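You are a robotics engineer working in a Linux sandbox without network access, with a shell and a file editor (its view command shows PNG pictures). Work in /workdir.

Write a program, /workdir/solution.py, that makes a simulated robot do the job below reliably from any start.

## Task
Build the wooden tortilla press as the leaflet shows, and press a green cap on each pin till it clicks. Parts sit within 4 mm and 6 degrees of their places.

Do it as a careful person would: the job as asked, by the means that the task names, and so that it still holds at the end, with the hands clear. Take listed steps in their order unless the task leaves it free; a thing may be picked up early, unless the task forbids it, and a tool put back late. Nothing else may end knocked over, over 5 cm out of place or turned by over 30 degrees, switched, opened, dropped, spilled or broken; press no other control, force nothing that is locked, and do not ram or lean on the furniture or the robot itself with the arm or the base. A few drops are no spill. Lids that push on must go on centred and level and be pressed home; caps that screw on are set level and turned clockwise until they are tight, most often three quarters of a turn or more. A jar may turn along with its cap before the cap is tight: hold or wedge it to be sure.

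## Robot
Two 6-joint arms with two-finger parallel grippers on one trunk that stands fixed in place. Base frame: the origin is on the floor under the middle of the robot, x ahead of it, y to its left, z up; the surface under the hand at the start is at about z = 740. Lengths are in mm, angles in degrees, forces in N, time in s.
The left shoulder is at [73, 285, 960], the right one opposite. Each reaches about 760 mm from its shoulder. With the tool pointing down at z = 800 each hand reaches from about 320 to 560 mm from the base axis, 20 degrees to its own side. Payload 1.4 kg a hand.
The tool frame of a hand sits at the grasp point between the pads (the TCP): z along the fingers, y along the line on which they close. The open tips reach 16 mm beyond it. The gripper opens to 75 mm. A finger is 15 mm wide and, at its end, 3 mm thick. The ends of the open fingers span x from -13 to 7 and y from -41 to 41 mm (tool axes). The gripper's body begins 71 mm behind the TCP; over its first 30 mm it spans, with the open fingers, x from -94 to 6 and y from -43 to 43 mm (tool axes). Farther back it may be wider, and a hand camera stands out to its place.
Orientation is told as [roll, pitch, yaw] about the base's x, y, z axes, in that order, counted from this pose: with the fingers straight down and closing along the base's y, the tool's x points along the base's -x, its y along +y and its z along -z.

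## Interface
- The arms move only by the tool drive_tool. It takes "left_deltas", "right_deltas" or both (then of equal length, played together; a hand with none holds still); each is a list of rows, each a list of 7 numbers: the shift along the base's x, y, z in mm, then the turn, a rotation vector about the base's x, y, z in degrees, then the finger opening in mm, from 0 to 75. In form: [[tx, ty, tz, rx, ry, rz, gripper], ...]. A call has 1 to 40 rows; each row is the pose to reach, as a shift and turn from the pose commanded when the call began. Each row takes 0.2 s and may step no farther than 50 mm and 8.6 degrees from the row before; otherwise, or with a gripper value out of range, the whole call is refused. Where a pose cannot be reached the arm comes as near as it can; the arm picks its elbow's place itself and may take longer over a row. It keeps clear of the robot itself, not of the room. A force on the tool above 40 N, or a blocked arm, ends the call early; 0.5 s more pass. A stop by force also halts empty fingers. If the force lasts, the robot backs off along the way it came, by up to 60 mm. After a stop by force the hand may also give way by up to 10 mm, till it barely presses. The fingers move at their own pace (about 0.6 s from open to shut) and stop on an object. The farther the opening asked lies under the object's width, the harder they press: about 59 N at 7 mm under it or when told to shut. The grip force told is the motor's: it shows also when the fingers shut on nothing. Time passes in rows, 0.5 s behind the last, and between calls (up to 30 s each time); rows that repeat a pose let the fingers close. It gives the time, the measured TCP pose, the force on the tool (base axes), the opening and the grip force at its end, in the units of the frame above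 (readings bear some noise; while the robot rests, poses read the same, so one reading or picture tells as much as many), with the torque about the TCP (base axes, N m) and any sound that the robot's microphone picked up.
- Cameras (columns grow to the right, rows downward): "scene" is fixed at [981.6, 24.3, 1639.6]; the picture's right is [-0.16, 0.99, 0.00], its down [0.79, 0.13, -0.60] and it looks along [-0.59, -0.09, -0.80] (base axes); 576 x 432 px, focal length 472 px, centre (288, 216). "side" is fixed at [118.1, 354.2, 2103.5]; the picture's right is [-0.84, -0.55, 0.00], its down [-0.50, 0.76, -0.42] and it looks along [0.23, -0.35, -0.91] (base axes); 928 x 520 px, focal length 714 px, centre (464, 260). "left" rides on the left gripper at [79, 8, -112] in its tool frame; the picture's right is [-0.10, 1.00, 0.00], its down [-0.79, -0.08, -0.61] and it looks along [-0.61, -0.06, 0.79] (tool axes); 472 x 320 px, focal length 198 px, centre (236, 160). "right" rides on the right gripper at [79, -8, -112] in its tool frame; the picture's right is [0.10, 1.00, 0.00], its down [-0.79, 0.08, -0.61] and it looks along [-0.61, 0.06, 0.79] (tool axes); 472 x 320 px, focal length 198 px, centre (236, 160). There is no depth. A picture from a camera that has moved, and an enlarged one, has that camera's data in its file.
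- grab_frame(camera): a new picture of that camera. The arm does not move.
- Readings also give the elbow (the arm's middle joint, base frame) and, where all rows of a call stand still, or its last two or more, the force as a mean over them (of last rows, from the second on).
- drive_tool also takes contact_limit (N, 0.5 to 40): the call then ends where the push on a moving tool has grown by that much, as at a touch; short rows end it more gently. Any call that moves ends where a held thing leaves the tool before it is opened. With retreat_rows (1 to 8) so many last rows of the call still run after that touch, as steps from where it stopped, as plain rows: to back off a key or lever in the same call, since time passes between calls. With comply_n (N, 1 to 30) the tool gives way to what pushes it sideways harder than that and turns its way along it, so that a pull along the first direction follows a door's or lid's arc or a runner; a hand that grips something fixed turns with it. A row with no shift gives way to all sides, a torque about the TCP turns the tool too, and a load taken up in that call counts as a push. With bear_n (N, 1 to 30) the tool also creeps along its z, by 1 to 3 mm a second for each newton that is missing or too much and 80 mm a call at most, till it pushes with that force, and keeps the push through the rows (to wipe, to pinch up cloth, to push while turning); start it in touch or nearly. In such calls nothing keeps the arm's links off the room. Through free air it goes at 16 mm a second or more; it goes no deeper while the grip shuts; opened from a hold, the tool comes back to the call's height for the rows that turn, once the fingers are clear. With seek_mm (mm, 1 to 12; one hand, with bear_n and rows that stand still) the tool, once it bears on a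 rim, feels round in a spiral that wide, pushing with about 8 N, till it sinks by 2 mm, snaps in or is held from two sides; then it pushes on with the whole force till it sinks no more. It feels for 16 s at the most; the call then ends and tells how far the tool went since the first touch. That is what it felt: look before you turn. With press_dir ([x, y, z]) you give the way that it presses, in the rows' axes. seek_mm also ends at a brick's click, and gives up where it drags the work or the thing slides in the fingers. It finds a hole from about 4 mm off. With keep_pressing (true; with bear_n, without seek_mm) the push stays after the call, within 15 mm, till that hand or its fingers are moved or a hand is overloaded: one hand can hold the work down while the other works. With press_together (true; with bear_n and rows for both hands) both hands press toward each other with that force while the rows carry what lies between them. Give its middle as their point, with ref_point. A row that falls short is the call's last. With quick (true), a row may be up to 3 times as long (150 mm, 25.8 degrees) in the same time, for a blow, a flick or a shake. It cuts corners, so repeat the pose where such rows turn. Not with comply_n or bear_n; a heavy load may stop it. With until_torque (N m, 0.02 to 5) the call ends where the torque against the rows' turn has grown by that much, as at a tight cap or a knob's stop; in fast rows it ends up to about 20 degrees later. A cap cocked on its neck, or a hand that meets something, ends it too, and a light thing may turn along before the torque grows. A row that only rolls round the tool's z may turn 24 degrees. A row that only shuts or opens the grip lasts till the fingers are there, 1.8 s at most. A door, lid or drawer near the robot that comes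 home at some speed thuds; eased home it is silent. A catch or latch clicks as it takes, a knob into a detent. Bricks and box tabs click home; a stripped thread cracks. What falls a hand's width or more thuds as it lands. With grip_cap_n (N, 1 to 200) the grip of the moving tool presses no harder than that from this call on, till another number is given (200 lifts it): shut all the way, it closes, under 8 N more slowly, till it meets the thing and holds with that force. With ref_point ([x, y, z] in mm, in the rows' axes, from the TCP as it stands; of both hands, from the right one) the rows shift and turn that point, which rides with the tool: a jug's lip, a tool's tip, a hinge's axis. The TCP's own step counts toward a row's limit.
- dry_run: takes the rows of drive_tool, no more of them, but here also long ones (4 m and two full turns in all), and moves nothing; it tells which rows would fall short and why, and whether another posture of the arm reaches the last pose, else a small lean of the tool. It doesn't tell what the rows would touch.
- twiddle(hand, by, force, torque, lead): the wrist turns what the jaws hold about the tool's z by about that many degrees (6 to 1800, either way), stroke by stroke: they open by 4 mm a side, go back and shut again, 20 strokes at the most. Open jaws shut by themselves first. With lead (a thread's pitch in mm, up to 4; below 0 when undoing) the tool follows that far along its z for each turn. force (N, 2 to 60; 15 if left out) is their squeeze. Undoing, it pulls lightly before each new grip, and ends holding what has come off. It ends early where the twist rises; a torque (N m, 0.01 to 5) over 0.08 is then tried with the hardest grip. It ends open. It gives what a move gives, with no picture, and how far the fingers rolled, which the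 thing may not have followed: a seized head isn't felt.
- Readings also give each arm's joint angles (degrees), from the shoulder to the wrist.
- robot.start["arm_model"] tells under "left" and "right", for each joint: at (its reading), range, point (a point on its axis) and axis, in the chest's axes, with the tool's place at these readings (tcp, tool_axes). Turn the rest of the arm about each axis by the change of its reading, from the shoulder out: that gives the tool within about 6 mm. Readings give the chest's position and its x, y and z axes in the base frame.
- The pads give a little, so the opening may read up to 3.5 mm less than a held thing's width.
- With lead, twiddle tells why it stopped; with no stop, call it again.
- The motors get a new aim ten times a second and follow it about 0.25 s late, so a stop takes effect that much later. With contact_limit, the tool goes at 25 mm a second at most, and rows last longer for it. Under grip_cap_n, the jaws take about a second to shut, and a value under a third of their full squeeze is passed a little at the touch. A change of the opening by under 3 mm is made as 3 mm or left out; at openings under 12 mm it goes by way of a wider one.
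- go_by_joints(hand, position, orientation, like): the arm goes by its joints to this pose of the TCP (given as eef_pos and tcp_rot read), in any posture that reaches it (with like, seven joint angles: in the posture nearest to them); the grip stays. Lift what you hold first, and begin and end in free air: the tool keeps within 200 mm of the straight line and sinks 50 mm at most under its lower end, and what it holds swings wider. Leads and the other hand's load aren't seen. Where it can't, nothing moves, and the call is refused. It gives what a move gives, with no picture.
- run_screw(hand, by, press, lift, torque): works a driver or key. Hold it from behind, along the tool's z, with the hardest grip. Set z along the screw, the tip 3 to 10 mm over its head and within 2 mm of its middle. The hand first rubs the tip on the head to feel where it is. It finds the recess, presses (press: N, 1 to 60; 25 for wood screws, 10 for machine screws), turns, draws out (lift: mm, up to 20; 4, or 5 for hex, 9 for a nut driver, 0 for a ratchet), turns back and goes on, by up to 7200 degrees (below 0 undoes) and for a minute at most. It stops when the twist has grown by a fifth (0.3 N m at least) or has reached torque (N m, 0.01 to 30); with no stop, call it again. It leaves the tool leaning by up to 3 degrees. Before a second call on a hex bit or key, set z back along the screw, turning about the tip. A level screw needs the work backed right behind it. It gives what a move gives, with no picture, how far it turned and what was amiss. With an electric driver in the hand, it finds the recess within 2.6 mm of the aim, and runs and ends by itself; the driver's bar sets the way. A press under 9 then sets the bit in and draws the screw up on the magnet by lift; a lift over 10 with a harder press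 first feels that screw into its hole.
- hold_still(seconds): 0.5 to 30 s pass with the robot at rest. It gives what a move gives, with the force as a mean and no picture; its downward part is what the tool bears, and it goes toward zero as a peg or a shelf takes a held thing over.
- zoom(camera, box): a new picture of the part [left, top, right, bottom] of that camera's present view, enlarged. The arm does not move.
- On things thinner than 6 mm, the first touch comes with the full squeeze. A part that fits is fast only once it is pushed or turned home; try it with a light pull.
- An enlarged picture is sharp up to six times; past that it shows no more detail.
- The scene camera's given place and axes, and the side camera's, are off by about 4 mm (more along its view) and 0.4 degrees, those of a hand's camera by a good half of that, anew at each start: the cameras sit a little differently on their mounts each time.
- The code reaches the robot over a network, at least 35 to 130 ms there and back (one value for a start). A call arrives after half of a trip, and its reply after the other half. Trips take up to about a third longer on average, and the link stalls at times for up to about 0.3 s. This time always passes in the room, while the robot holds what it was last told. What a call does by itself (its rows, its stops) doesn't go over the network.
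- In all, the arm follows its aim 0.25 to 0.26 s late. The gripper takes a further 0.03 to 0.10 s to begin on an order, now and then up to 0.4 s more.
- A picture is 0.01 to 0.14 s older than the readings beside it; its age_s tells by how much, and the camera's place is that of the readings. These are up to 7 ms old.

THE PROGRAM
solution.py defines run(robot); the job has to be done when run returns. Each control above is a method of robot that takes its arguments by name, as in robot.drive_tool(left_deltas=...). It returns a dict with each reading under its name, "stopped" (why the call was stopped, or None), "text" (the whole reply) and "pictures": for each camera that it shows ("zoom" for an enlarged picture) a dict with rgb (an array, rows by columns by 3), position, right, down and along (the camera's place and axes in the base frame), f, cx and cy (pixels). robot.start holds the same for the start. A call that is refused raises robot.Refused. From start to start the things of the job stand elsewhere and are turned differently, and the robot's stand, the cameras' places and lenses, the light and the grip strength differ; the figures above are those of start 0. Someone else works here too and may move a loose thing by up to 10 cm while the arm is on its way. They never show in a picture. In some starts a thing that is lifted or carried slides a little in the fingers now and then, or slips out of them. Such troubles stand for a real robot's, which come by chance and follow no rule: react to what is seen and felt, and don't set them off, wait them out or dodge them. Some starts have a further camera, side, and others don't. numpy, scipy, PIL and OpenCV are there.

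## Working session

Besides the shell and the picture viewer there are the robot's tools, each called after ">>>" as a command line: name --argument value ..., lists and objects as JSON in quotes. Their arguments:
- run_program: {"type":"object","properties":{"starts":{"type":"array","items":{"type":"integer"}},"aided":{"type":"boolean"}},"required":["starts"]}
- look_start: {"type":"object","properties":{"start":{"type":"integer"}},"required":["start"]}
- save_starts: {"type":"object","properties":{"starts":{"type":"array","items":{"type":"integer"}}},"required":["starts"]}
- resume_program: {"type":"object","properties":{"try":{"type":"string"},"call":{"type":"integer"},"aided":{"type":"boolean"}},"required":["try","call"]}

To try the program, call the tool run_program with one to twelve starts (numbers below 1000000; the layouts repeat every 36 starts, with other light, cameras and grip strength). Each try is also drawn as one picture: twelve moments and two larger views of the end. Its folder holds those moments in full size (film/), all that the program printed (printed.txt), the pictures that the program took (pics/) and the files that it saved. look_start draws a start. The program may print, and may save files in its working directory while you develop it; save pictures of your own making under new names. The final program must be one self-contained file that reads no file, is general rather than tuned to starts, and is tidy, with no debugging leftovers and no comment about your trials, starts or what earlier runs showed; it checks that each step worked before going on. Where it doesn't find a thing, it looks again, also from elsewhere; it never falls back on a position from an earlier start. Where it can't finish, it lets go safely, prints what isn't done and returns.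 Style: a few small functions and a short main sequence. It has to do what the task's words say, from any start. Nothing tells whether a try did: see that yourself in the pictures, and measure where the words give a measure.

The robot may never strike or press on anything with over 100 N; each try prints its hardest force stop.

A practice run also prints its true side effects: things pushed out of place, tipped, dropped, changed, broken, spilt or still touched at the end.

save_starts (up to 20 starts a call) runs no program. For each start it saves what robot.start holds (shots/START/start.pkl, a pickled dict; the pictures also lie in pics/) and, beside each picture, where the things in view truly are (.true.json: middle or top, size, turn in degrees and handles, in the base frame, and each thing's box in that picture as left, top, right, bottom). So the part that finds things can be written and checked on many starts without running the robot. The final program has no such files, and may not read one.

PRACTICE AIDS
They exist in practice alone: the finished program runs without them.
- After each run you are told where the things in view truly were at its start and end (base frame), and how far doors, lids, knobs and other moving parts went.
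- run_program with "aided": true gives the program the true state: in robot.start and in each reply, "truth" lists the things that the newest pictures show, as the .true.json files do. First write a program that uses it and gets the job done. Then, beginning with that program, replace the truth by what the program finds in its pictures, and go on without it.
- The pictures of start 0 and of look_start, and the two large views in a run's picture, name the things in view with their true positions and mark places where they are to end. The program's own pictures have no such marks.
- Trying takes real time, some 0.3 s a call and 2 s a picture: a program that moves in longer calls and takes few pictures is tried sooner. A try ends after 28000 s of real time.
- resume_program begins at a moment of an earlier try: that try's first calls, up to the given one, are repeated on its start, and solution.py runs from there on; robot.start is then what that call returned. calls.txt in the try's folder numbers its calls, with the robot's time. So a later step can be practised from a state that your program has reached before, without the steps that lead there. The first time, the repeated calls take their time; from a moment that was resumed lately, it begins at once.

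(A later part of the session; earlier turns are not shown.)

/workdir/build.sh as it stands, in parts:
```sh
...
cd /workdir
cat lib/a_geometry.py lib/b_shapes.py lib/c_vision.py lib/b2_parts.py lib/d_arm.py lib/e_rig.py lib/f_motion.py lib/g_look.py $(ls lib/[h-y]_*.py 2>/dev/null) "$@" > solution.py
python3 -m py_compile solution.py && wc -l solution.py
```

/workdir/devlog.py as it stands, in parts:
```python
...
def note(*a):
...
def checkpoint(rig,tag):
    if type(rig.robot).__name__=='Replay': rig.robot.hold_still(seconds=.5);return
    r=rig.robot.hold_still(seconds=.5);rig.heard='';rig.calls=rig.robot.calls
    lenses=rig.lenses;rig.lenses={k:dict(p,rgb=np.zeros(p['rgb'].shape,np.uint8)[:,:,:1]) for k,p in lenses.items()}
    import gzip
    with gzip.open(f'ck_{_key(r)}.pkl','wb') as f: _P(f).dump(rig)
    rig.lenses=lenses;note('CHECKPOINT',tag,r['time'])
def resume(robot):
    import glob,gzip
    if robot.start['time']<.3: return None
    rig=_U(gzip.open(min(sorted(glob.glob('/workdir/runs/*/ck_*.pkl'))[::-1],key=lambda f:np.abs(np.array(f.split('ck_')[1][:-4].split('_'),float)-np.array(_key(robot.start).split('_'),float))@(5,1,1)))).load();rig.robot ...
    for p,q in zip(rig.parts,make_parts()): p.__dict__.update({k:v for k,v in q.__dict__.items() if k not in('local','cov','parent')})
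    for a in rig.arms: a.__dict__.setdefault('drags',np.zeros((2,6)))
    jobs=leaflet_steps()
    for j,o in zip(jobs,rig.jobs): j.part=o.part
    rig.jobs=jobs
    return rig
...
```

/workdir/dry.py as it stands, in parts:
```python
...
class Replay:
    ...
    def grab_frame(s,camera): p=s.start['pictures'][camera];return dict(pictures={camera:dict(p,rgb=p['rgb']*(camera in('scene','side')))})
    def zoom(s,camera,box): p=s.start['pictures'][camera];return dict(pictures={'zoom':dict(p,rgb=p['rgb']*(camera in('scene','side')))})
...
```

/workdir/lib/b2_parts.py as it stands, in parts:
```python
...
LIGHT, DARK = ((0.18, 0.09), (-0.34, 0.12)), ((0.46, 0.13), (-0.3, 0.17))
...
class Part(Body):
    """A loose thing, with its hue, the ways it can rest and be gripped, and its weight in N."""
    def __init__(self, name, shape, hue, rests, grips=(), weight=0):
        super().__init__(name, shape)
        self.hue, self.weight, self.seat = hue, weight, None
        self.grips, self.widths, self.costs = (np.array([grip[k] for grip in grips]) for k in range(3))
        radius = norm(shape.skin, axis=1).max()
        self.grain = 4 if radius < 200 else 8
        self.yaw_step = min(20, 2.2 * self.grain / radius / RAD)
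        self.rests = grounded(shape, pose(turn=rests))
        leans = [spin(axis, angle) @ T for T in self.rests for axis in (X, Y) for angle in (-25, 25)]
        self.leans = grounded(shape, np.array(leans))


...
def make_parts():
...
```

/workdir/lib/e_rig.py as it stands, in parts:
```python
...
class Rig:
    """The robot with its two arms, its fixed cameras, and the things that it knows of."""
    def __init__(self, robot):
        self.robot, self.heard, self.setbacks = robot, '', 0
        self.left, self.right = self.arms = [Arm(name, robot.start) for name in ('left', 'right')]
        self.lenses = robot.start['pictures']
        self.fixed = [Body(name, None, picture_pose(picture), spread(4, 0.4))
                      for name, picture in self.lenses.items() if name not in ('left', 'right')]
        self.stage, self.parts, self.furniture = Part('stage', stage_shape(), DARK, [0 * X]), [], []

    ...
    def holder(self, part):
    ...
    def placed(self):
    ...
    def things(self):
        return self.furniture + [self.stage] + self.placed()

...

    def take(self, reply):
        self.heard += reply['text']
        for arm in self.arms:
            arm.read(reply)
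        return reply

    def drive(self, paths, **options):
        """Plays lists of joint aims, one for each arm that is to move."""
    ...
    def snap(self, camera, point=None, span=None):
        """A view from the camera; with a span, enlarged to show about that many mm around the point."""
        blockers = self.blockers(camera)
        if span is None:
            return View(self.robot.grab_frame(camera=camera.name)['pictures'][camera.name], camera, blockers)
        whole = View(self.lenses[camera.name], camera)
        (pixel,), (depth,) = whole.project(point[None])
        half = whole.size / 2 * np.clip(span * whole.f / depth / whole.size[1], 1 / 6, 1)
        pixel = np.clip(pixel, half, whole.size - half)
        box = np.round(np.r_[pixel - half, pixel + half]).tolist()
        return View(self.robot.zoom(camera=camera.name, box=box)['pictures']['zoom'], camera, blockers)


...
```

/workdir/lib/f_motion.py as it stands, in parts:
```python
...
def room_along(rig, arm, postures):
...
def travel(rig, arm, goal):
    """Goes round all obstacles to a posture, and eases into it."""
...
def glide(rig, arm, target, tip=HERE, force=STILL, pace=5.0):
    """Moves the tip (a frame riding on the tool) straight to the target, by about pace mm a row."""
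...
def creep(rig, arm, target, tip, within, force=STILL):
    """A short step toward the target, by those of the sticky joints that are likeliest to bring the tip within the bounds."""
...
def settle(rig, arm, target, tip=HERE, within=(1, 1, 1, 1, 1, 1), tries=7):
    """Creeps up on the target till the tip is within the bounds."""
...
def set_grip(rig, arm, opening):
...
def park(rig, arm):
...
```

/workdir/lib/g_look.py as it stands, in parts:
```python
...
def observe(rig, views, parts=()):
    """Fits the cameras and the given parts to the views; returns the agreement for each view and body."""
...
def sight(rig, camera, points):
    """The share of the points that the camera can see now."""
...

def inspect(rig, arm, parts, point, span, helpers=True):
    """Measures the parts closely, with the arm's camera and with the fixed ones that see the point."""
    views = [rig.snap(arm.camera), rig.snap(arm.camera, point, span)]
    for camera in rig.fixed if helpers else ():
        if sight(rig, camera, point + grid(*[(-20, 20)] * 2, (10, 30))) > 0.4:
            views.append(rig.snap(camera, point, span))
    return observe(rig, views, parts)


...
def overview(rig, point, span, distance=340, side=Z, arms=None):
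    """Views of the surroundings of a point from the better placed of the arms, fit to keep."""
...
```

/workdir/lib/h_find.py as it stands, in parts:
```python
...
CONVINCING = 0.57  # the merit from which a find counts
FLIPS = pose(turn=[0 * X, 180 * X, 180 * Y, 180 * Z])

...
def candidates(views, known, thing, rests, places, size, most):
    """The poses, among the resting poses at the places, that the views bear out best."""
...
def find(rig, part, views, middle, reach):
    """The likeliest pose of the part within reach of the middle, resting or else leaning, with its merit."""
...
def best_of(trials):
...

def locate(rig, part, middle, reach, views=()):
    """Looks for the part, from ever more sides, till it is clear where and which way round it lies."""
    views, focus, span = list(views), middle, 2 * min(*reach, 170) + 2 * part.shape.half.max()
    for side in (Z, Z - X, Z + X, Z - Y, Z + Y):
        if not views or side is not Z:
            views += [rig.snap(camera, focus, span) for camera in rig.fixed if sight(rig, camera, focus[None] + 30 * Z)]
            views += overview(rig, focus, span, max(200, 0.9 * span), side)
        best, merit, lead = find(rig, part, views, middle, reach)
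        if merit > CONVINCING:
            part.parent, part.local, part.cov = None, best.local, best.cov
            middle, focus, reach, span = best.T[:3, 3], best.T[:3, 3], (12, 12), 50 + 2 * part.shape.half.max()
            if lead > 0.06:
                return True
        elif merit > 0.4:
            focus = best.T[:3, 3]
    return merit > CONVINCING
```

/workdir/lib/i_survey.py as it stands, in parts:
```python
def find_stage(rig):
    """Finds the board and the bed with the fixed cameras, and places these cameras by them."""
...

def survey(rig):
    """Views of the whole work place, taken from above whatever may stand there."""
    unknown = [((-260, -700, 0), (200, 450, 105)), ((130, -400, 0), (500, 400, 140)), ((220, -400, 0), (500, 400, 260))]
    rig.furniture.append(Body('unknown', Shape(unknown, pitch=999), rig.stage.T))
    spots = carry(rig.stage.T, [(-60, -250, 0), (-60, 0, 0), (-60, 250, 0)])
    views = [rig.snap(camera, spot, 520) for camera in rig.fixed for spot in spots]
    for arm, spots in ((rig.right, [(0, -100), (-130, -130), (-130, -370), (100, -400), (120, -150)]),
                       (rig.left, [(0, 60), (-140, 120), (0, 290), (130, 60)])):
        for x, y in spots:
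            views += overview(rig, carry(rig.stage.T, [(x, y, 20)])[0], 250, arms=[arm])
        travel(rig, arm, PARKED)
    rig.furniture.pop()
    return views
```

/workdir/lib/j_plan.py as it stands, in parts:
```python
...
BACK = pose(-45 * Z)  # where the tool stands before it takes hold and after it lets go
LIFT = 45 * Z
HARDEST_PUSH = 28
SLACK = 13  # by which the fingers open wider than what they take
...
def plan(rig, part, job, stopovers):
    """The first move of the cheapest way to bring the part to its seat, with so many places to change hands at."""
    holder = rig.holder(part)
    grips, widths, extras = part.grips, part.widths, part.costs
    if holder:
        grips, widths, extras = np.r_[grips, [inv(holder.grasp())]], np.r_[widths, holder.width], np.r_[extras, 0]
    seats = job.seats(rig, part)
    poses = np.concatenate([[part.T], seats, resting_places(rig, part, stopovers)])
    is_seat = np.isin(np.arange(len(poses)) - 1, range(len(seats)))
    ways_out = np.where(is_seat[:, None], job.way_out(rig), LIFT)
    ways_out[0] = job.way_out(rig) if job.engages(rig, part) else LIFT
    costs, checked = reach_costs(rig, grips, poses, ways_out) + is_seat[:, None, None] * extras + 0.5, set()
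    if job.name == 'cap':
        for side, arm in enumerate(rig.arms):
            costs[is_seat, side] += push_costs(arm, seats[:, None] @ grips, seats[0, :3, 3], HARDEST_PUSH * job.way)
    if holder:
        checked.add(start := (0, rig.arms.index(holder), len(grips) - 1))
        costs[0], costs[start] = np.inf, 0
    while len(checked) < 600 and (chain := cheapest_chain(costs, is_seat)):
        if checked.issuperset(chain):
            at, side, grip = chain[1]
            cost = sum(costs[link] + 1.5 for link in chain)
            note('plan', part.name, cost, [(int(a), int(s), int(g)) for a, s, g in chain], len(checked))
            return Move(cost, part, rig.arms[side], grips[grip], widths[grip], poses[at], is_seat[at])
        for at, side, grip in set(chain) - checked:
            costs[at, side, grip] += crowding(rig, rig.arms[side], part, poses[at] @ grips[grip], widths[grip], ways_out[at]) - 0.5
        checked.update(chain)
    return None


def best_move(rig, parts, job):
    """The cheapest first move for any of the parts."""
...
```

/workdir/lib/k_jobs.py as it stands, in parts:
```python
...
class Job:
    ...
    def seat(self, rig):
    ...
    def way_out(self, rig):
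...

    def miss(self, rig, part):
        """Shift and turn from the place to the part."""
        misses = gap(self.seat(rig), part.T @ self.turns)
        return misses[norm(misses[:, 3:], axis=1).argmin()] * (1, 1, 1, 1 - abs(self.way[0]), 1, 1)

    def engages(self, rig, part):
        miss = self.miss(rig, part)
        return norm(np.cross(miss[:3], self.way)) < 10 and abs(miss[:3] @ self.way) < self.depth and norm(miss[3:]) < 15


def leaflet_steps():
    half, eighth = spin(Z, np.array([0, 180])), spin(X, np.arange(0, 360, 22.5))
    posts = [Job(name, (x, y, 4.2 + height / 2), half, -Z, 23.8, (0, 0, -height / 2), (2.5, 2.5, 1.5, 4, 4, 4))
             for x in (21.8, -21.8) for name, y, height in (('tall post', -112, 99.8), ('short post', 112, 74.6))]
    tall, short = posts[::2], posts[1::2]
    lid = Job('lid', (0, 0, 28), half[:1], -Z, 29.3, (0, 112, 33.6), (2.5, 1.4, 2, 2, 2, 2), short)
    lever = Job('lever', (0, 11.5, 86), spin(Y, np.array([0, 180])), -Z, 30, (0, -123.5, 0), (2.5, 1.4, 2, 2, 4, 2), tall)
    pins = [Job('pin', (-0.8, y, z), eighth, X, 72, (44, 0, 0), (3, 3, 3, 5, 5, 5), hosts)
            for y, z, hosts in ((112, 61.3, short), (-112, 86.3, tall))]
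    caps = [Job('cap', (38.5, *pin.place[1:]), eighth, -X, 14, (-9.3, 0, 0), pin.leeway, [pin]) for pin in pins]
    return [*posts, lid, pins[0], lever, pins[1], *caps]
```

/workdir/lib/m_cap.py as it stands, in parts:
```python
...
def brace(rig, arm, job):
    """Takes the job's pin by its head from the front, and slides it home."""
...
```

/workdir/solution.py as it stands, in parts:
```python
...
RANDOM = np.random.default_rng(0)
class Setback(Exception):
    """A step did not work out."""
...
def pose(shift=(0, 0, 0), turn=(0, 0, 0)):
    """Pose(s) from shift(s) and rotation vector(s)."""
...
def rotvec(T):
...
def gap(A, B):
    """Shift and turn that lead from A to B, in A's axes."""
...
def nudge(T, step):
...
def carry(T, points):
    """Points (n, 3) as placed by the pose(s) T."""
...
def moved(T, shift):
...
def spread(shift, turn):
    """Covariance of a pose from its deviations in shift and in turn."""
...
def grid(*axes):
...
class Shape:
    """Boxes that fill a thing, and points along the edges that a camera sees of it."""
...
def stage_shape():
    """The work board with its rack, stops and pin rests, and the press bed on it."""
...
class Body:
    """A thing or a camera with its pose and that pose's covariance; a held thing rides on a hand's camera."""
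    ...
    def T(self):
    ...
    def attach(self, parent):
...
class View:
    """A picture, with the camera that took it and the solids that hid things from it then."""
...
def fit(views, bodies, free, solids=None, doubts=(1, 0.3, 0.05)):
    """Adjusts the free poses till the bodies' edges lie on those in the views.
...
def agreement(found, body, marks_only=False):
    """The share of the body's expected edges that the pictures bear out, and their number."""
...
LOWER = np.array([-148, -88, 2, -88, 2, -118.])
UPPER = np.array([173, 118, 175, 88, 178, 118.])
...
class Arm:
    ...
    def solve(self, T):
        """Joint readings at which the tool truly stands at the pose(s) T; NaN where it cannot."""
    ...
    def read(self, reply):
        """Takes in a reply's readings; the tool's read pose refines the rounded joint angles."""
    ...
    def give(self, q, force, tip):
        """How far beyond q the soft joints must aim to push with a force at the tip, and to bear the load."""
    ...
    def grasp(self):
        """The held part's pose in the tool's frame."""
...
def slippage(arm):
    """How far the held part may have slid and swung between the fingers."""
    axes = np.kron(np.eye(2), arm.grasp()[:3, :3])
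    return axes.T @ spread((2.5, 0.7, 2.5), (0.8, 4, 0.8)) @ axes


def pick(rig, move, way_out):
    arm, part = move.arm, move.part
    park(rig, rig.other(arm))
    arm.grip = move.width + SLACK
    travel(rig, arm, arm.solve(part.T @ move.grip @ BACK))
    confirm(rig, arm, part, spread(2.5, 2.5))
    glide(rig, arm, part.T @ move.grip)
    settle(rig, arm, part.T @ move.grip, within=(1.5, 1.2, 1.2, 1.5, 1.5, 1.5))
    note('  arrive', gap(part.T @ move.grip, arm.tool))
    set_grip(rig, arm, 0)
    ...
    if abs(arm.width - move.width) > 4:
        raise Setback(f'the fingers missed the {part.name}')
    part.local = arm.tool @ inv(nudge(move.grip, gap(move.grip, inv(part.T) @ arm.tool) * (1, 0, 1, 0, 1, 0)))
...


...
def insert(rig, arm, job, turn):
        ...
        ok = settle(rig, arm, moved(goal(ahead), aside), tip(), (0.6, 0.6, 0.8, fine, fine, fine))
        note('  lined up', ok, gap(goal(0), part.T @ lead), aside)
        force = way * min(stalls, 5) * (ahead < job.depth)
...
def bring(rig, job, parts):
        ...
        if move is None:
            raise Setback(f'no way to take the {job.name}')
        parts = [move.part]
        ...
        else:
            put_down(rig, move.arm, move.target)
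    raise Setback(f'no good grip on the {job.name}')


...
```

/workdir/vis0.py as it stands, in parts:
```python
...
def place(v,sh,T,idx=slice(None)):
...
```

```bash
cd /workdir && cp -r lib lib_v1 && python3 - <<'E'
import re
def sub(f,a,b,n=1):
    s=open(f).read();assert a in s,(f,a);open(f,'w').write(s.replace(a,b) if n==0 else s.replace(a,b,n))
# parts
sub('lib/b2_parts.py',"self.hue, self.weight, self.seat = hue, weight, None","self.hue, self.weight = hue, weight\n        self.last_seen, self.unsure, self.fitted = None, False, False")
# look
sub('lib/g_look.py','''def inspect(rig, arm, parts, point, span, helpers=True):
    """Measures the parts closely, with the arm's camera and with the fixed ones that see the point."""
    views = [rig.snap(arm.camera), rig.snap(arm.camera, point, span)]
    for camera in rig.fixed if helpers else ():
        if sight(rig, camera, point + grid(*[(-20, 20)] * 2, (10, 30))) > 0.4:
            views.append(rig.snap(camera, point, span))
    return observe(rig, views, parts)
''','''def fixed_views(rig, point, span):
    """Enlarged views of the point from those fixed cameras that see it."""
    around = point + grid((-20, 20), (-20, 20), (10, 30))
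    return [rig.snap(camera, point, span) for camera in rig.fixed if sight(rig, camera, around) > 0.4]
''')
s=open('lib/h_find.py').read()
s=s[:s.index('def locate(')]+'''def locate(rig, part, middle, reach, views=(), sides=SIDES):
    """Looks for the part, in the views and then from one side after the other, till it is found."""
    views, focus, span = list(views), middle, 2 * min(*reach, 170) + 2 * part.shape.half.max()
    for side in [None] * bool(views) + list(sides):
        if side is not None:
            views += overview(rig, focus, span, max(200, 0.9 * span), side) + fixed_views(rig, focus, span)
        best, merit, lead = find(rig, part, views, middle, reach)
        if merit > CONVINCING:
            was_known, part.local, part.cov, part.unsure = part.local is not None, best.local, best.cov, lead < 0.06
            if not (was_known and part.unsure):
                return
        elif merit > 0.4:
            focus = best.T[:3, 3]


def remeasure(rig, arm, part, doubt, point=None, hosts=()):
    """Measures the part anew from close by, with the parts that are to take it; tells whether it was there."""
    span, point = (60 + 2 * part.shape.half.max(), part.T[:3, 3]) if point is None else (110, point)
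    views = [rig.snap(arm.camera), rig.snap(arm.camera, point, span)] + fixed_views(rig, point, span)
    before, part.cov = part.local, part.cov + doubt
    for host in hosts:
        host.cov = host.cov + spread(0.3, 0.4)
    share, count = agreement(observe(rig, views, [part, *hosts]), part)
    note('  confirm', part.name, share, count, gap(before, part.local), np.sqrt(np.diag(part.cov)))
    if share < 0.72:
        trials = [(share, part.local)]
        for step in RANDOM.multivariate_normal(np.zeros(6), 6 * doubt, 12):
            part.local, part.cov = nudge(before, step), 3 * doubt
            trials.append((agreement(fit(views, [part], [part], [rig.stage] + rig.placed()), part)[0], part.local))
        part.local, part.cov = best_of(trials)[1], doubt
        share, count = agreement(observe(rig, views, [part, *hosts]), part)
        note('  again', part.name, share, count, gap(before, part.local), np.array([t[0] for t in trials]))
    if share < 0.6 or count < 25:
        part.local, part.cov = before, doubt
    return part.local is not before


def confirm(rig, arm, part, *details):
    if not remeasure(rig, arm, part, *details):
        raise Setback(f'the {part.name} is not where it should be')


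'''
s=s.replace("FLIPS = pose(","SIDES = Z, Z - X, Z + X, Z - Y, Z + Y\nFLIPS = pose(")
open('lib/h_find.py','w').write(s)

s=open('lib/i_survey.py').read()
s=s[:s.index('def survey(')]+'''def survey(rig):
    """Views of the whole work place."""
    spots = carry(rig.stage.T, [(-60, -250, 0), (-60, 0, 0), (-60, 250, 0)])
    views = [rig.snap(camera, spot, 520) for camera in rig.fixed for spot in spots]
    for arm, spots in ((rig.right, [(0, -100), (-130, -130), (-130, -370), (100, -400), (120, -150)]),
                       (rig.left, [(0, 60), (-140, 120), (0, 290), (130, 60)])):
        for x, y in spots:
            views += overview(rig, carry(rig.stage.T, [(x, y, 20)])[0], 250, arms=[arm])
        park(rig, arm)
    return views


def find_parts(rig):
    """Finds the parts whose places are not known, keeping high above them, then settles which way round they lie."""
    def missing():
        return [part for part in rig.parts if part.local is None]

    views, rig.keep_out = [], [Body('anything', Shape(KEEP_OUT, pitch=999), rig.stage.T)]
    try:
        for part in missing():
            if part.last_seen is not None:
                locate(rig, part, part.last_seen, (140, 140), sides=SIDES[:3])
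        for sides in ((), SIDES[:1], SIDES[1:]):
            views += survey(rig) if missing() else []
            for part in missing():
                middle, reach = ((260, 0, 0), (100, 250)) if part.name == 'leaflet' else ((0, -50, 0), (240, 480))
                locate(rig, part, carry(rig.stage.T, [middle])[0], reach, views, sides)
    finally:
        rig.keep_out = []
    if missing():
        raise Setback(f'the {missing()[0].name} is not to be found')
    for part in rig.parts:
        if part.unsure:
            locate(rig, part, part.T[:3, 3], (12, 12), views)
            part.unsure = False


'''
s="KEEP_OUT = ((-260, -700, 0), (200, 450, 105)), ((130, -400, 0), (500, 400, 140)), ((220, -400, 0), (500, 400, 260))\n\n\n"+s
open('lib/i_survey.py','w').write(s)
sub('lib/e_rig.py',"self.stage, self.parts, self.furniture = Part('stage', stage_shape(), DARK, [0 * X]), [], []","self.stage, self.parts = Part('stage', stage_shape(), DARK, [0 * X]), make_parts()\n        self.furniture, self.keep_out = [], []")
sub('lib/e_rig.py',"return self.furniture + [self.stage] + self.placed()","return self.furniture + self.keep_out + [self.stage] + self.placed()")
# jobs
sub('lib/k_jobs.py',"(38.5, *pin.place[1:]), eighth, -X, 14,","(40.2, *pin.place[1:]), eighth, -X, 12.3,")
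sub('lib/k_jobs.py','''    def engages(self, rig, part):''','''    def candidates(self, rig):
        loose = [part for part in rig.placed() if part.name == self.name and not part.fitted]
        return [part for part in loose if rig.holder(part) or self.engages(rig, part)] or loose

    def takes(self, rig, part):
        """Whether the part sits in its place."""
        return not rig.holder(part) and (np.abs(self.miss(rig, part)) <= self.leeway).all()

    def engages(self, rig, part):''')
# plan
sub('lib/j_plan.py',"    grips, widths, extras = part.grips, part.widths, part.costs\n","    grips, widths = part.grips, part.widths\n    extras = part.costs + np.random.default_rng(rig.setbacks).uniform(0, 0.4 * rig.setbacks, len(grips))\n")
E
cat > lib/l_handle.py <<'E'
# ---------------------------------------------------------------- handling

def slippage(arm):
    """How far the held part may have slid and swung between the fingers."""
    axes = np.kron(np.eye(2), arm.grasp()[:3, :3])
    return axes.T @ spread((2.5, 0.7, 2.5), (0.8, 4, 0.8)) @ axes


def pick(rig, move, way_out):
    arm, part = move.arm, move.part
    park(rig, rig.other(arm))
    arm.grip, rig.busy = move.width + SLACK, (arm, part)
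    travel(rig, arm, arm.solve(part.T @ move.grip @ BACK))
    confirm(rig, arm, part, spread(2.5, 2.5))
    glide(rig, arm, part.T @ move.grip)
    settle(rig, arm, part.T @ move.grip, within=(1.5, 1.2, 1.2, 1.5, 1.5, 1.5))
    note('  arrive', gap(part.T @ move.grip, arm.tool))
    set_grip(rig, arm, 0)
    note('  width', arm.width)
    if abs(arm.width - move.width) > 4:
        raise Setback(f'the fingers missed the {part.name}')
    part.local = arm.tool @ inv(nudge(move.grip, gap(move.grip, inv(part.T) @ arm.tool) * (1, 0, 1, 0, 1, 0)))
    part.attach(arm.camera)
    arm.held, part.cov = part, spread(1, 0.7)
    glide(rig, arm, moved(arm.tool, way_out), pace=7)
    confirm(rig, arm, part, slippage(arm))


def release(rig, arm):
    """Lets the support take what the hand holds, opens the fingers and draws them back."""
    part, arm.held = arm.held, None
    rig.drive({arm: np.linspace(arm.aim, arm.q, 3)[1:]})
    if part:
        part.attach(None)
    tool = arm.tool
    if arm.grip == 0:
        set_grip(rig, arm, arm.width + SLACK * (arm.width > 3) + 0.1)
    glide(rig, arm, tool @ BACK)


def put_down(rig, arm, target):
    part = arm.held
    travel(rig, arm, arm.solve(moved(target, 25 * Z) @ inv(arm.grasp())))
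    confirm(rig, arm, part, slippage(arm))
    glide(rig, arm, moved(target, 3 * Z), arm.grasp())
    settle(rig, arm, moved(target, 3 * Z), arm.grasp(), (3, 3, 3, 1, 1, 1))
    glide(rig, arm, moved(part.T, (target[2, 3] - part.T[2, 3] - 1.5) * Z), arm.grasp(), pace=2)
    release(rig, arm)
    confirm(rig, arm, part, spread(2, 2))


def bring(rig, job):
    """Takes a part to the job's place, changing the grip on the way where that is needed."""
    parts = job.candidates(rig)
    for _ in range(8):
        move = best_move(rig, parts, job)
        if move is None:
            raise Setback(f'no way to take the {job.name}')
        parts = [move.part]
        if not move.arm.held:
            pick(rig, move, job.way_out(rig) if job.engages(rig, move.part) else LIFT)
        elif move.final:
            return move.arm, pose(turn=rotvec(inv(job.seat(rig)) @ move.target))
        else:
            put_down(rig, move.arm, move.target)
    raise Setback(f'no good grip on the {job.name}')


class Fitting:
    """A held part on its way into a job's place; its tip is the point that goes in first."""

    def __init__(self, rig, arm, job, turn):
        self.rig, self.arm, self.job, self.turn = rig, arm, job, turn
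        self.way, self.hosts = rig.stage.T[:3, :3] @ job.way, [host.part for host in job.hosts]
        fine = min(1, 50 / arm.held.shape.half.max())
        self.within = np.r_[0.6 + 1.2 * np.abs(job.way), fine, fine, fine]

    def goal(self, left):
        return moved(self.job.seat(self.rig) @ self.turn @ pose(self.job.lead), -left * self.way)

    def tip(self):
        return self.arm.grasp() @ pose(self.job.lead)

    def offset(self):
        return (self.goal(0) - self.arm.tool @ self.tip())[:3, 3]

    def left(self):
        return self.offset() @ self.way

    def hover(self):
        travel(self.rig, self.arm, self.arm.solve(self.goal(self.job.depth + 12) @ inv(self.tip())))

    def look(self, doubt):
        confirm(self.rig, self.arm, self.arm.held, doubt, self.goal(self.job.depth)[:3, 3], self.hosts)

    def advance(self, aside, force, end):
        """Goes on in short steps till the part is in or catches."""
        while (before := self.left()) > end:
            target = moved(self.goal(max(before - 7.5, -1.5)), aside)
            if before > self.job.depth - 1:
                creep(self.rig, self.arm, target, self.tip(), self.within, force)
            else:
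                glide(self.rig, self.arm, target, self.tip(), force, 2)
            note('    step', gap(self.goal(0), self.arm.tool @ self.tip()))
            if before - self.left() < min(2, before - end) or norm(np.cross(self.offset(), self.way)) > 3.5:
                return

    def insert(self, end):
        """Lines the part up and slides it in till that much is left; where it catches, backs off, looks and tries again."""
        rig, arm, ahead = self.rig, self.arm, self.job.depth + 3
        self.look(slippage(arm))
        for stalls in range(12):
            glide(rig, arm, self.goal(ahead), self.tip(), pace=3)
            self.look(slippage(arm) / 9)
            aside = np.cross(self.way, RANDOM.normal(0, 0.2 * min(stalls, 5), 3))
            ok = settle(rig, arm, moved(self.goal(ahead), aside), self.tip(), self.within)
            note('  lined up', ok, gap(self.goal(0), arm.tool @ self.tip()), aside)
            self.advance(aside, self.way * min(stalls, 5) * (ahead < self.job.depth), end)
            if self.left() < end + 1.5:
                return
            ahead = min(self.left() + 3, self.job.depth + 3)
        raise Setback(f'the {arm.held.name} does not go in')


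E
python3 - <<'E'
s=open('/workdir/lib/m_cap.py').read().rstrip('\n')
s+='''


def press(fitting, backing):
    """Pushes cap and pin together, ever harder till the cap clicks, and eases off again."""
    rig, arm, other = fitting.rig, fitting.arm, fitting.rig.other(fitting.arm)
    backed = other.solve(other.tool)

    def push(force):
        q = arm.solve(fitting.goal(fitting.left()) @ inv(fitting.tip()))
        aims = {arm: q + arm.give(q, force * fitting.way, fitting.tip()),
                other: backed + other.give(backed, -1.05 * force * fitting.way, backing)}
        if not all(((aim > LOWER + 2) & (aim < UPPER - 2)).all() for aim in aims.values()):
            return False
        reply = rig.drive({hand: np.linspace(hand.aim, aim, 4)[1:] for hand, aim in aims.items()})
        note('    push', force, gap(fitting.goal(0), arm.tool @ fitting.tip()), reply[arm.name + '_force'], reply[other.name + '_force'], rig.clicked())
        return max(norm(reply[hand.name + '_force']) for hand in aims) < 36

    for force in range(3, HARDEST_PUSH + 9, 2):
        if not push(force) or rig.clicked():
            break
    for force in np.linspace(force, 0, 5)[1:]:
        push(force)


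'''
open('/workdir/lib/m_cap.py','w').write(s)
f='/workdir/lib/e_rig.py';s=open(f).read()
s=s.replace('''    def take(self, reply):''','''    def clicked(self):
        return any(line.startswith('heard') and ('snap' in line or 'click' in line) for line in self.heard)

    def take(self, reply):''').replace("self.heard += reply['text']","self.heard += reply['text'].splitlines()").replace("self.robot, self.heard, self.setbacks = robot, '', 0","self.robot, self.heard, self.setbacks, self.busy = robot, [], 0, None")
s=s.replace("            return View(self.robot.grab_frame(camera=camera.name)['pictures'][camera.name], camera, blockers)","            return View(self.hear(self.robot.grab_frame(camera=camera.name))['pictures'][camera.name], camera, blockers)")
s=s.replace("View(self.robot.zoom(camera=camera.name, box=box)['pictures']","View(self.hear(self.robot.zoom(camera=camera.name, box=box))['pictures']")
s=s.replace('''    def take(self, reply):
        self.heard += reply['text'].splitlines()
        for arm in self.arms:
            arm.read(reply)
        return reply
''','''    def hear(self, reply):
        self.heard += [line for line in reply['text'].splitlines() if line.startswith('heard')]
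        if 'heard' in reply['text'] or 'out of reach' in reply['text']: note('TEXT', [l for l in reply['text'].splitlines() if 'heard' in l or 'reach' in l])
        return reply

    def take(self, reply):
        for arm in self.arms:
            arm.read(reply)
        return self.hear(reply)
''').replace("any(line.startswith('heard') and ('snap' in line or 'click' in line) for line in self.heard)","any('snap' in line or 'click' in line for line in self.heard)")
open(f,'w').write(s)
E
cat > lib/n_main.py <<'E'
# ---------------------------------------------------------------- the job

def fit_part(rig, job):
    """Fetches a part and puts it in the job's place; a cap is pressed on while the other hand backs its pin."""
    arm, turn = bring(rig, job)
    part, fitting = arm.held, Fitting(rig, arm, job, turn)
    fitting.hover()
    if job.name == 'cap':
        backing = brace(rig, rig.other(arm), job.hosts[0])
        fitting.insert(4)
        press(fitting, backing)
        release(rig, arm)
        release(rig, rig.other(arm))
    else:
        fitting.insert(0.8)
        release(rig, arm)
    confirm(rig, arm, part, spread(1.5, 1.5), None, fitting.hosts)


def draw_back(rig, job, arm):
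    """Gets a hand out of the work, with the part that it still holds, and raises it."""
    if arm.held and arm.width > 5:
        if job.engages(rig, arm.held):
            glide(rig, arm, moved(arm.tool, job.way_out(rig) * (1 + job.miss(rig, arm.held)[:3] @ job.way / (job.depth + 12))))
    elif arm.held or room_along(rig, arm, arm.q[None])[0] < 6:
        release(rig, arm)


def recover(rig, job):
    """After a setback, frees the hands and finds the part again that they were busy with."""
    for arm in rig.arms:
        draw_back(rig, job, arm)
    if rig.busy and not rig.busy[0].held:
        (arm, part), rig.busy = rig.busy, None
        part.last_seen, guesses = part.T[:3, 3], [part.T]
        if job.engages(rig, part):
            guesses.append(job.nearest_seat(rig, part))
        for part.local in guesses:
            if remeasure(rig, arm, part, spread(2.5, 2.5)):
                return
        part.local = None
        for arm in rig.arms:
            rise(rig, arm)
    find_parts(rig)


def complete(rig, job):
    """Does one step of the leaflet; after a setback, tries again in another way."""
    rig.heard, rig.busy = [], None
    for rig.setbacks in range(8):
        try:
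            note('JOB', job.name, job.place, rig.setbacks)
            if rig.setbacks:
                recover(rig, job)
            if not job.check(rig):
                fit_part(rig, job)
            if job.check(rig):
                return
        except (Setback, rig.robot.Refused) as trouble:
            note('SETBACK', trouble)
            print(f'{job.name}: {trouble}')
    raise Setback(f'the {job.name} could not be fitted')


E
python3 - <<'E'
def sub(f,a,b,n=1):
    s=open(f).read();assert a in s,(f,a);open(f,'w').write(s.replace(a,b,n))
import os;os.chdir('/workdir')
sub('lib/k_jobs.py','''    def miss(self, rig, part):
        """Shift and turn from the place to the part."""
        misses = gap(self.seat(rig), part.T @ self.turns)
        return misses[norm(misses[:, 3:], axis=1).argmin()] * (1, 1, 1, 1 - abs(self.way[0]), 1, 1)
''','''    def nearest_turn(self, rig, part):
        return self.turns[norm(gap(self.seat(rig), part.T @ self.turns)[:, 3:], axis=1).argmin()]

    def miss(self, rig, part):
        """Shift and turn from the place to the part."""
        return gap(self.seat(rig), part.T @ self.nearest_turn(rig, part)) * (1, 1, 1, 1 - abs(self.way[0]), 1, 1)
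''')
sub('lib/k_jobs.py','''    def takes(self, rig, part):
        """Whether the part sits in its place."""
        return not rig.holder(part) and (np.abs(self.miss(rig, part)) <= self.leeway).all()
''','''    def check(self, rig):
        """Whether the step is done: a part sits free in the place, and a cap has clicked."""
        for part in self.candidates(rig) if self.part is None else ():
            sits = not rig.holder(part) and (np.abs(self.miss(rig, part)) <= self.leeway).all()
            if self.engages(rig, part): note('  miss', self.name, self.miss(rig, part))
            if sits and (self.name != 'cap' or rig.clicked()):
                self.part, part.fitted, part.local = part, True, part.T @ self.nearest_turn(rig, part)
        return self.part is not None
''')
sub('lib/n_main.py',"job.nearest_seat(rig, part)","job.seat(rig) @ inv(job.nearest_turn(rig, part))")
s=open('lib/f_motion.py').read().rstrip('\n')+'''


def rise(rig, arm):
    if arm.tool[2, 3] < rig.stage.T[2, 3] + 200:
        travel(rig, arm, arm.q - (0, 20, 0, 0, 0, 0))


'''
open('lib/f_motion.py','w').write(s)
s=open('devlog.py').read()
s=s.replace("rig.heard='';","").replace("if k not in('local','cov','parent')})","if k not in('local','cov','parent','last_seen','unsure','fitted')})")
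s=s.replace("    for a in rig.arms: a.__dict__.setdefault('drags',np.zeros((2,6)))\n","    for p in rig.parts: p.__dict__.setdefault('unsure',False);p.__dict__.setdefault('fitted',any(j.part is p for j in rig.jobs))\n    rig.__dict__.setdefault('keep_out',[])\n")
open('devlog.py','w').write(s)
E
cat > xe.py <<'E'
def run(robot):
    rig=resume(robot)
    if rig is None:
        rig=Rig(robot);rig.jobs=leaflet_steps();find_stage(rig);find_parts(rig);checkpoint(rig,'found')
    try:
        for job in rig.jobs:
            if job.part: continue
            complete(rig,job);checkpoint(rig,job.name)
    except Setback as e: print('GAVE UP',e);note('GAVE UP',e)
    for arm in rig.arms: park(rig,arm)
E
./build.sh xe.py devlog.py; python3 -m pyflakes solution.py 2>/dev/null | head
```

```text
1654 solution.py
```

>>> run_program --starts '[36,38,42,45]' --aided true

```text
start 36: the program ran to its end; ended at 637 s after 517 calls; force stops 0; side effects: tp cap0 is still touched; picture: runs/022_start36/film.png
truly, at the start (base frame, mm): short post middle [323.0, -274.0, 789.0], turned -169.0 degrees; short post middle [625.0, -337.0, 789.0], turned -86.0 degrees; tall post middle [381.0, -235.0, 802.0], turned -84.0 degrees; tall post middle [625.0, -265.0, 802.0], turned 90.0 degrees; press lid middle [545.0, 231.0, 775.0], turned 5.0 degrees; press lever middle [387.0, -24.0, 764.0], turned -90.0 degrees; hinge pin middle [485.0, -305.0, 762.0], turned -90.0 degrees; hinge pin middle [485.0, -375.0, 762.0], turned -90.0 degrees; pin cap middle [386.0, -305.0, 762.0], turned -90.0 degrees; pin cap middle [386.0, -375.0, 762.0], turned -90.0 degrees; tortilla press work board middle [477.0, -95.0, 753.0], turned -90.0 degrees; press bed middle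 [542.0, -95.0, 766.0], turned -90.0 degrees; folded teal t-shirt middle [463.0, -668.0, 771.0], turned -89.0 degrees; folded white t-shirt middle [461.0, -665.0, 750.0], turned -91.0 degrees
truly, at the end (base frame, mm): short post middle [520.0, 17.0, 793.0], turned -90.0 degrees; short post middle [564.0, 17.0, 793.0], turned -91.0 degrees; tall post middle [564.0, -207.0, 806.0], turned -90.0 degrees; tall post middle [520.0, -207.0, 806.0], turned 90.0 degrees; press lid middle [542.0, -72.0, 803.0], turned -90.0 degrees; press lever middle [543.0, -83.0, 838.0], turned -90.0 degrees; hinge pin middle [541.0, 17.0, 812.0], turned -90.0 degrees; hinge pin middle [541.0, -207.0, 838.0], turned -90.0 degrees; pin cap middle [298.0, -409.0, 1030.0], turned -117.0 degrees; pin cap middle [386.0, -375.0, 762.0], turned -90.0 degrees; folded teal t-shirt middle [463.0, -668.0, 771.0], turned -89.0 degrees; folded white t-shirt middle [461.0, -665.0, 750.0], turned -91.0 degrees
cap: no way to take the cap
cap: no way to take the cap
cap: no way to take the cap
cap: no way to take the cap
cap: no way to take the cap
cap: no way to take the cap
cap: no way to take the cap
cap: no way to take the cap
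GAVE UP the cap could not be fitted

start 38: the program ran to its end; ended at 649 s after 553 calls; force stops 0; side effects: tp cap0 is still touched; picture: runs/022_start38/film.png
truly, at the start (base frame, mm): short post middle [586.0, -381.0, 789.0], turned -8.0 degrees; short post middle [404.0, -429.0, 789.0], turned 36.0 degrees; tall post middle [368.0, -366.0, 802.0], turned 7.0 degrees; tall post middle [364.0, -212.0, 802.0], turned -78.0 degrees; press lid middle [534.0, 242.0, 775.0], turned 178.0 degrees; press lever middle [313.0, 11.0, 764.0], turned -73.0 degrees; hinge pin middle [435.0, -255.0, 762.0], turned -90.0 degrees; hinge pin middle [435.0, -325.0, 762.0], turned -90.0 degrees; pin cap middle [336.0, -255.0, 762.0], turned -90.0 degrees; pin cap middle [336.0, -325.0, 762.0], turned -90.0 degrees; tortilla press work board middle [427.0, -45.0, 753.0], turned -90.0 degrees; press bed middle [492.0, -45.0, 766.0], turned -90.0 degrees; folded teal t-shirt middle [413.0, -618.0, 771.0], turned -89.0 degrees; folded white t-shirt middle [411.0, -615.0, 750.0], turned -91.0 degrees
truly, at the end (base frame, mm): short post middle [514.0, 67.0, 793.0], turned 90.0 degrees; short post middle [470.0, 67.0, 793.0], turned 90.0 degrees; tall post middle [470.0, -157.0, 806.0], turned 91.0 degrees; tall post middle [515.0, -157.0, 806.0], turned -90.0 degrees; press lid middle [491.0, -22.0, 803.0], turned -91.0 degrees; press lever middle [493.0, -33.0, 838.0], turned -90.0 degrees; hinge pin middle [491.0, 67.0, 812.0], turned -91.0 degrees; hinge pin middle [490.0, -157.0, 838.0], turned -90.0 degrees; pin cap middle [289.0, -404.0, 1022.0], turned -118.0 degrees; pin cap middle [336.0, -325.0, 762.0], turned -90.0 degrees;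 folded teal t-shirt middle [413.0, -618.0, 771.0], turned -89.0 degrees; folded white t-shirt middle [411.0, -615.0, 750.0], turned -91.0 degrees
cap: no way to back the pin
cap: no way to back the pin
cap: no way to back the pin
cap: no way to back the pin
cap: no way to back the pin
cap: no way to back the pin
cap: no way to back the pin
cap: no way to back the pin
GAVE UP the cap could not be fitted

start 42: the program ran to its end; ended at 295 s after 201 calls; force stops 0; side effects: none; picture: runs/022_start42/film.png
truly, at the start (base frame, mm): short post middle [365.0, -460.0, 777.0], turned 177.0 degrees; short post middle [461.0, -460.0, 777.0], turned -148.0 degrees; tall post middle [225.0, -320.0, 802.0], turned -143.0 degrees; tall post middle [329.0, -363.0, 802.0], turned 18.0 degrees; press lid middle [476.0, 237.0, 775.0], turned 14.0 degrees; press lever middle [297.0, -55.0, 764.0], turned 103.0 degrees; hinge pin middle [385.0, -255.0, 762.0], turned -90.0 degrees; hinge pin middle [385.0, -325.0, 762.0], turned -90.0 degrees; pin cap middle [287.0, -255.0, 762.0], turned -90.0 degrees; pin cap middle [287.0, -325.0, 762.0], turned -90.0 degrees; tortilla press work board middle [377.0, -45.0, 753.0], turned -90.0 degrees; press bed middle [442.0, -45.0, 766.0], turned -90.0 degrees; folded teal t-shirt middle [363.0, -618.0, 771.0], turned -89.0 degrees; folded white t-shirt middle [361.0, -615.0, 750.0], turned -91.0 degrees
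truly, at the end (base frame, mm): short post middle [359.0, -483.0, 747.0], turned 178.0 degrees; short post middle [461.0, -460.0, 777.0], turned -148.0 degrees; tall post middle [225.0, -320.0, 802.0], turned -143.0 degrees; tall post middle [329.0, -363.0, 802.0], turned 18.0 degrees; press lid middle [476.0, 237.0, 775.0], turned 14.0 degrees; press lever middle [297.0, -55.0, 764.0], turned 103.0 degrees; hinge pin middle [385.0, -255.0, 762.0], turned -90.0 degrees; hinge pin middle [385.0, -325.0, 762.0], turned -90.0 degrees; pin cap middle [287.0, -255.0, 762.0], turned -90.0 degrees; pin cap middle [287.0, -325.0, 762.0], turned -90.0 degrees; folded teal t-shirt middle [363.0, -618.0, 771.0], turned -89.0 degrees; folded white t-shirt middle [361.0, -615.0, 750.0], turned -91.0 degrees; yellow t-shirt middle [610.0, -601.0, 768.0], its own corners (two of the hem, then the upper outer ends) [[547.0, -583.0, 742.0], [576.0, -670.0, 742.0], [606.0, -697.0, 741.0], [566.0, -519.0, 741.0]], the middle of its top edge [710.0, -622.0, 742.0], 20% lying open
tall post: the fingers missed the tall post
tall post: the fingers missed the tall post
tall post: the fingers missed the tall post
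tall post: the fingers missed the tall post
tall post: the fingers missed the tall post
tall post: the fingers missed the tall post
tall post: the fingers missed the tall post
tall post: the fingers missed the tall post
GAVE UP the tall post could not be fitted

start 45: the program ran to its end; ended at 464 s after 317 calls; force stops 0; side effects: child pile was pushed out of place; child pile was pushed out of place; picture: runs/022_start45/film.png
truly, at the start (base frame, mm): short post middle [298.0, 119.0, 789.0], turned 20.0 degrees; short post middle [560.0, 160.0, 777.0], turned 51.0 degrees; tall post middle [460.0, -214.0, 790.0], turned -31.0 degrees; tall post middle [520.0, -270.0, 749.0], turned -14.0 degrees; press lid middle [465.0, 493.0, 775.0], turned 10.0 degrees; press lever middle [275.0, 372.0, 764.0], turned 82.0 degrees; hinge pin middle [385.0, -5.0, 762.0], turned -90.0 degrees; hinge pin middle [385.0, -75.0, 762.0], turned -90.0 degrees; pin cap middle [286.0, -5.0, 762.0], turned -90.0 degrees; pin cap middle [286.0, -75.0, 762.0], turned -90.0 degrees; press bed middle [442.0, 205.0, 766.0], turned -90.0 degrees; tortilla press work board middle [377.0, 205.0, 753.0], turned -90.0 degrees; folded teal t-shirt middle [363.0, -368.0, 771.0], turned -89.0 degrees; folded white t-shirt middle [361.0, -365.0, 750.0], turned -91.0 degrees; leaflet middle [735.0, 183.0, 873.0], turned -93.0 degrees
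truly, at the end (base frame, mm): short post middle [464.0, 317.0, 793.0], turned 91.0 degrees; short post middle [560.0, 160.0, 777.0], turned 51.0 degrees; tall post middle [464.0, 93.0, 806.0], turned -90.0 degrees; tall post middle [539.0, -258.0, 750.0], turned 5.0 degrees; press lid middle [465.0, 493.0, 775.0], turned 10.0 degrees; press lever middle [275.0, 372.0, 764.0], turned 82.0 degrees; hinge pin middle [385.0, -5.0, 762.0], turned -90.0 degrees; hinge pin middle [385.0, -75.0, 762.0], turned -90.0 degrees; pin cap middle [287.0, -5.0, 762.0], turned -90.0 degrees; pin cap middle [286.0, -75.0, 762.0], turned -90.0 degrees; folded white t-shirt middle [414.0, -334.0, 750.0], turned -87.0 degrees; folded teal t-shirt middle [447.0, -293.0, 771.0], turned -93.0 degrees; tortilla press work board middle [377.0, 205.0, 753.0], turned -90.0 degrees; press bed middle [442.0, 205.0, 766.0], turned -90.0 degrees; yellow t-shirt middle [618.0, -348.0, 767.0], its own corners (two of the hem, then the upper outer ends) [[558.0, -325.0, 741.0], [577.0, -415.0, 742.0], [606.0, -446.0, 741.0], [578.0, -263.0, 741.0]], the middle of its top edge [713.0, -375.0, 742.0], 20% lying open
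tall post: the fingers missed the tall post
tall post: the fingers missed the tall post
tall post: the fingers missed the tall post
tall post: no way to take the tall post
tall post: no way to take the tall post
tall post: no way to take the tall post
tall post: no way to take the tall post
tall post: no way to take the tall post
GAVE UP the tall post could not be fitted
```

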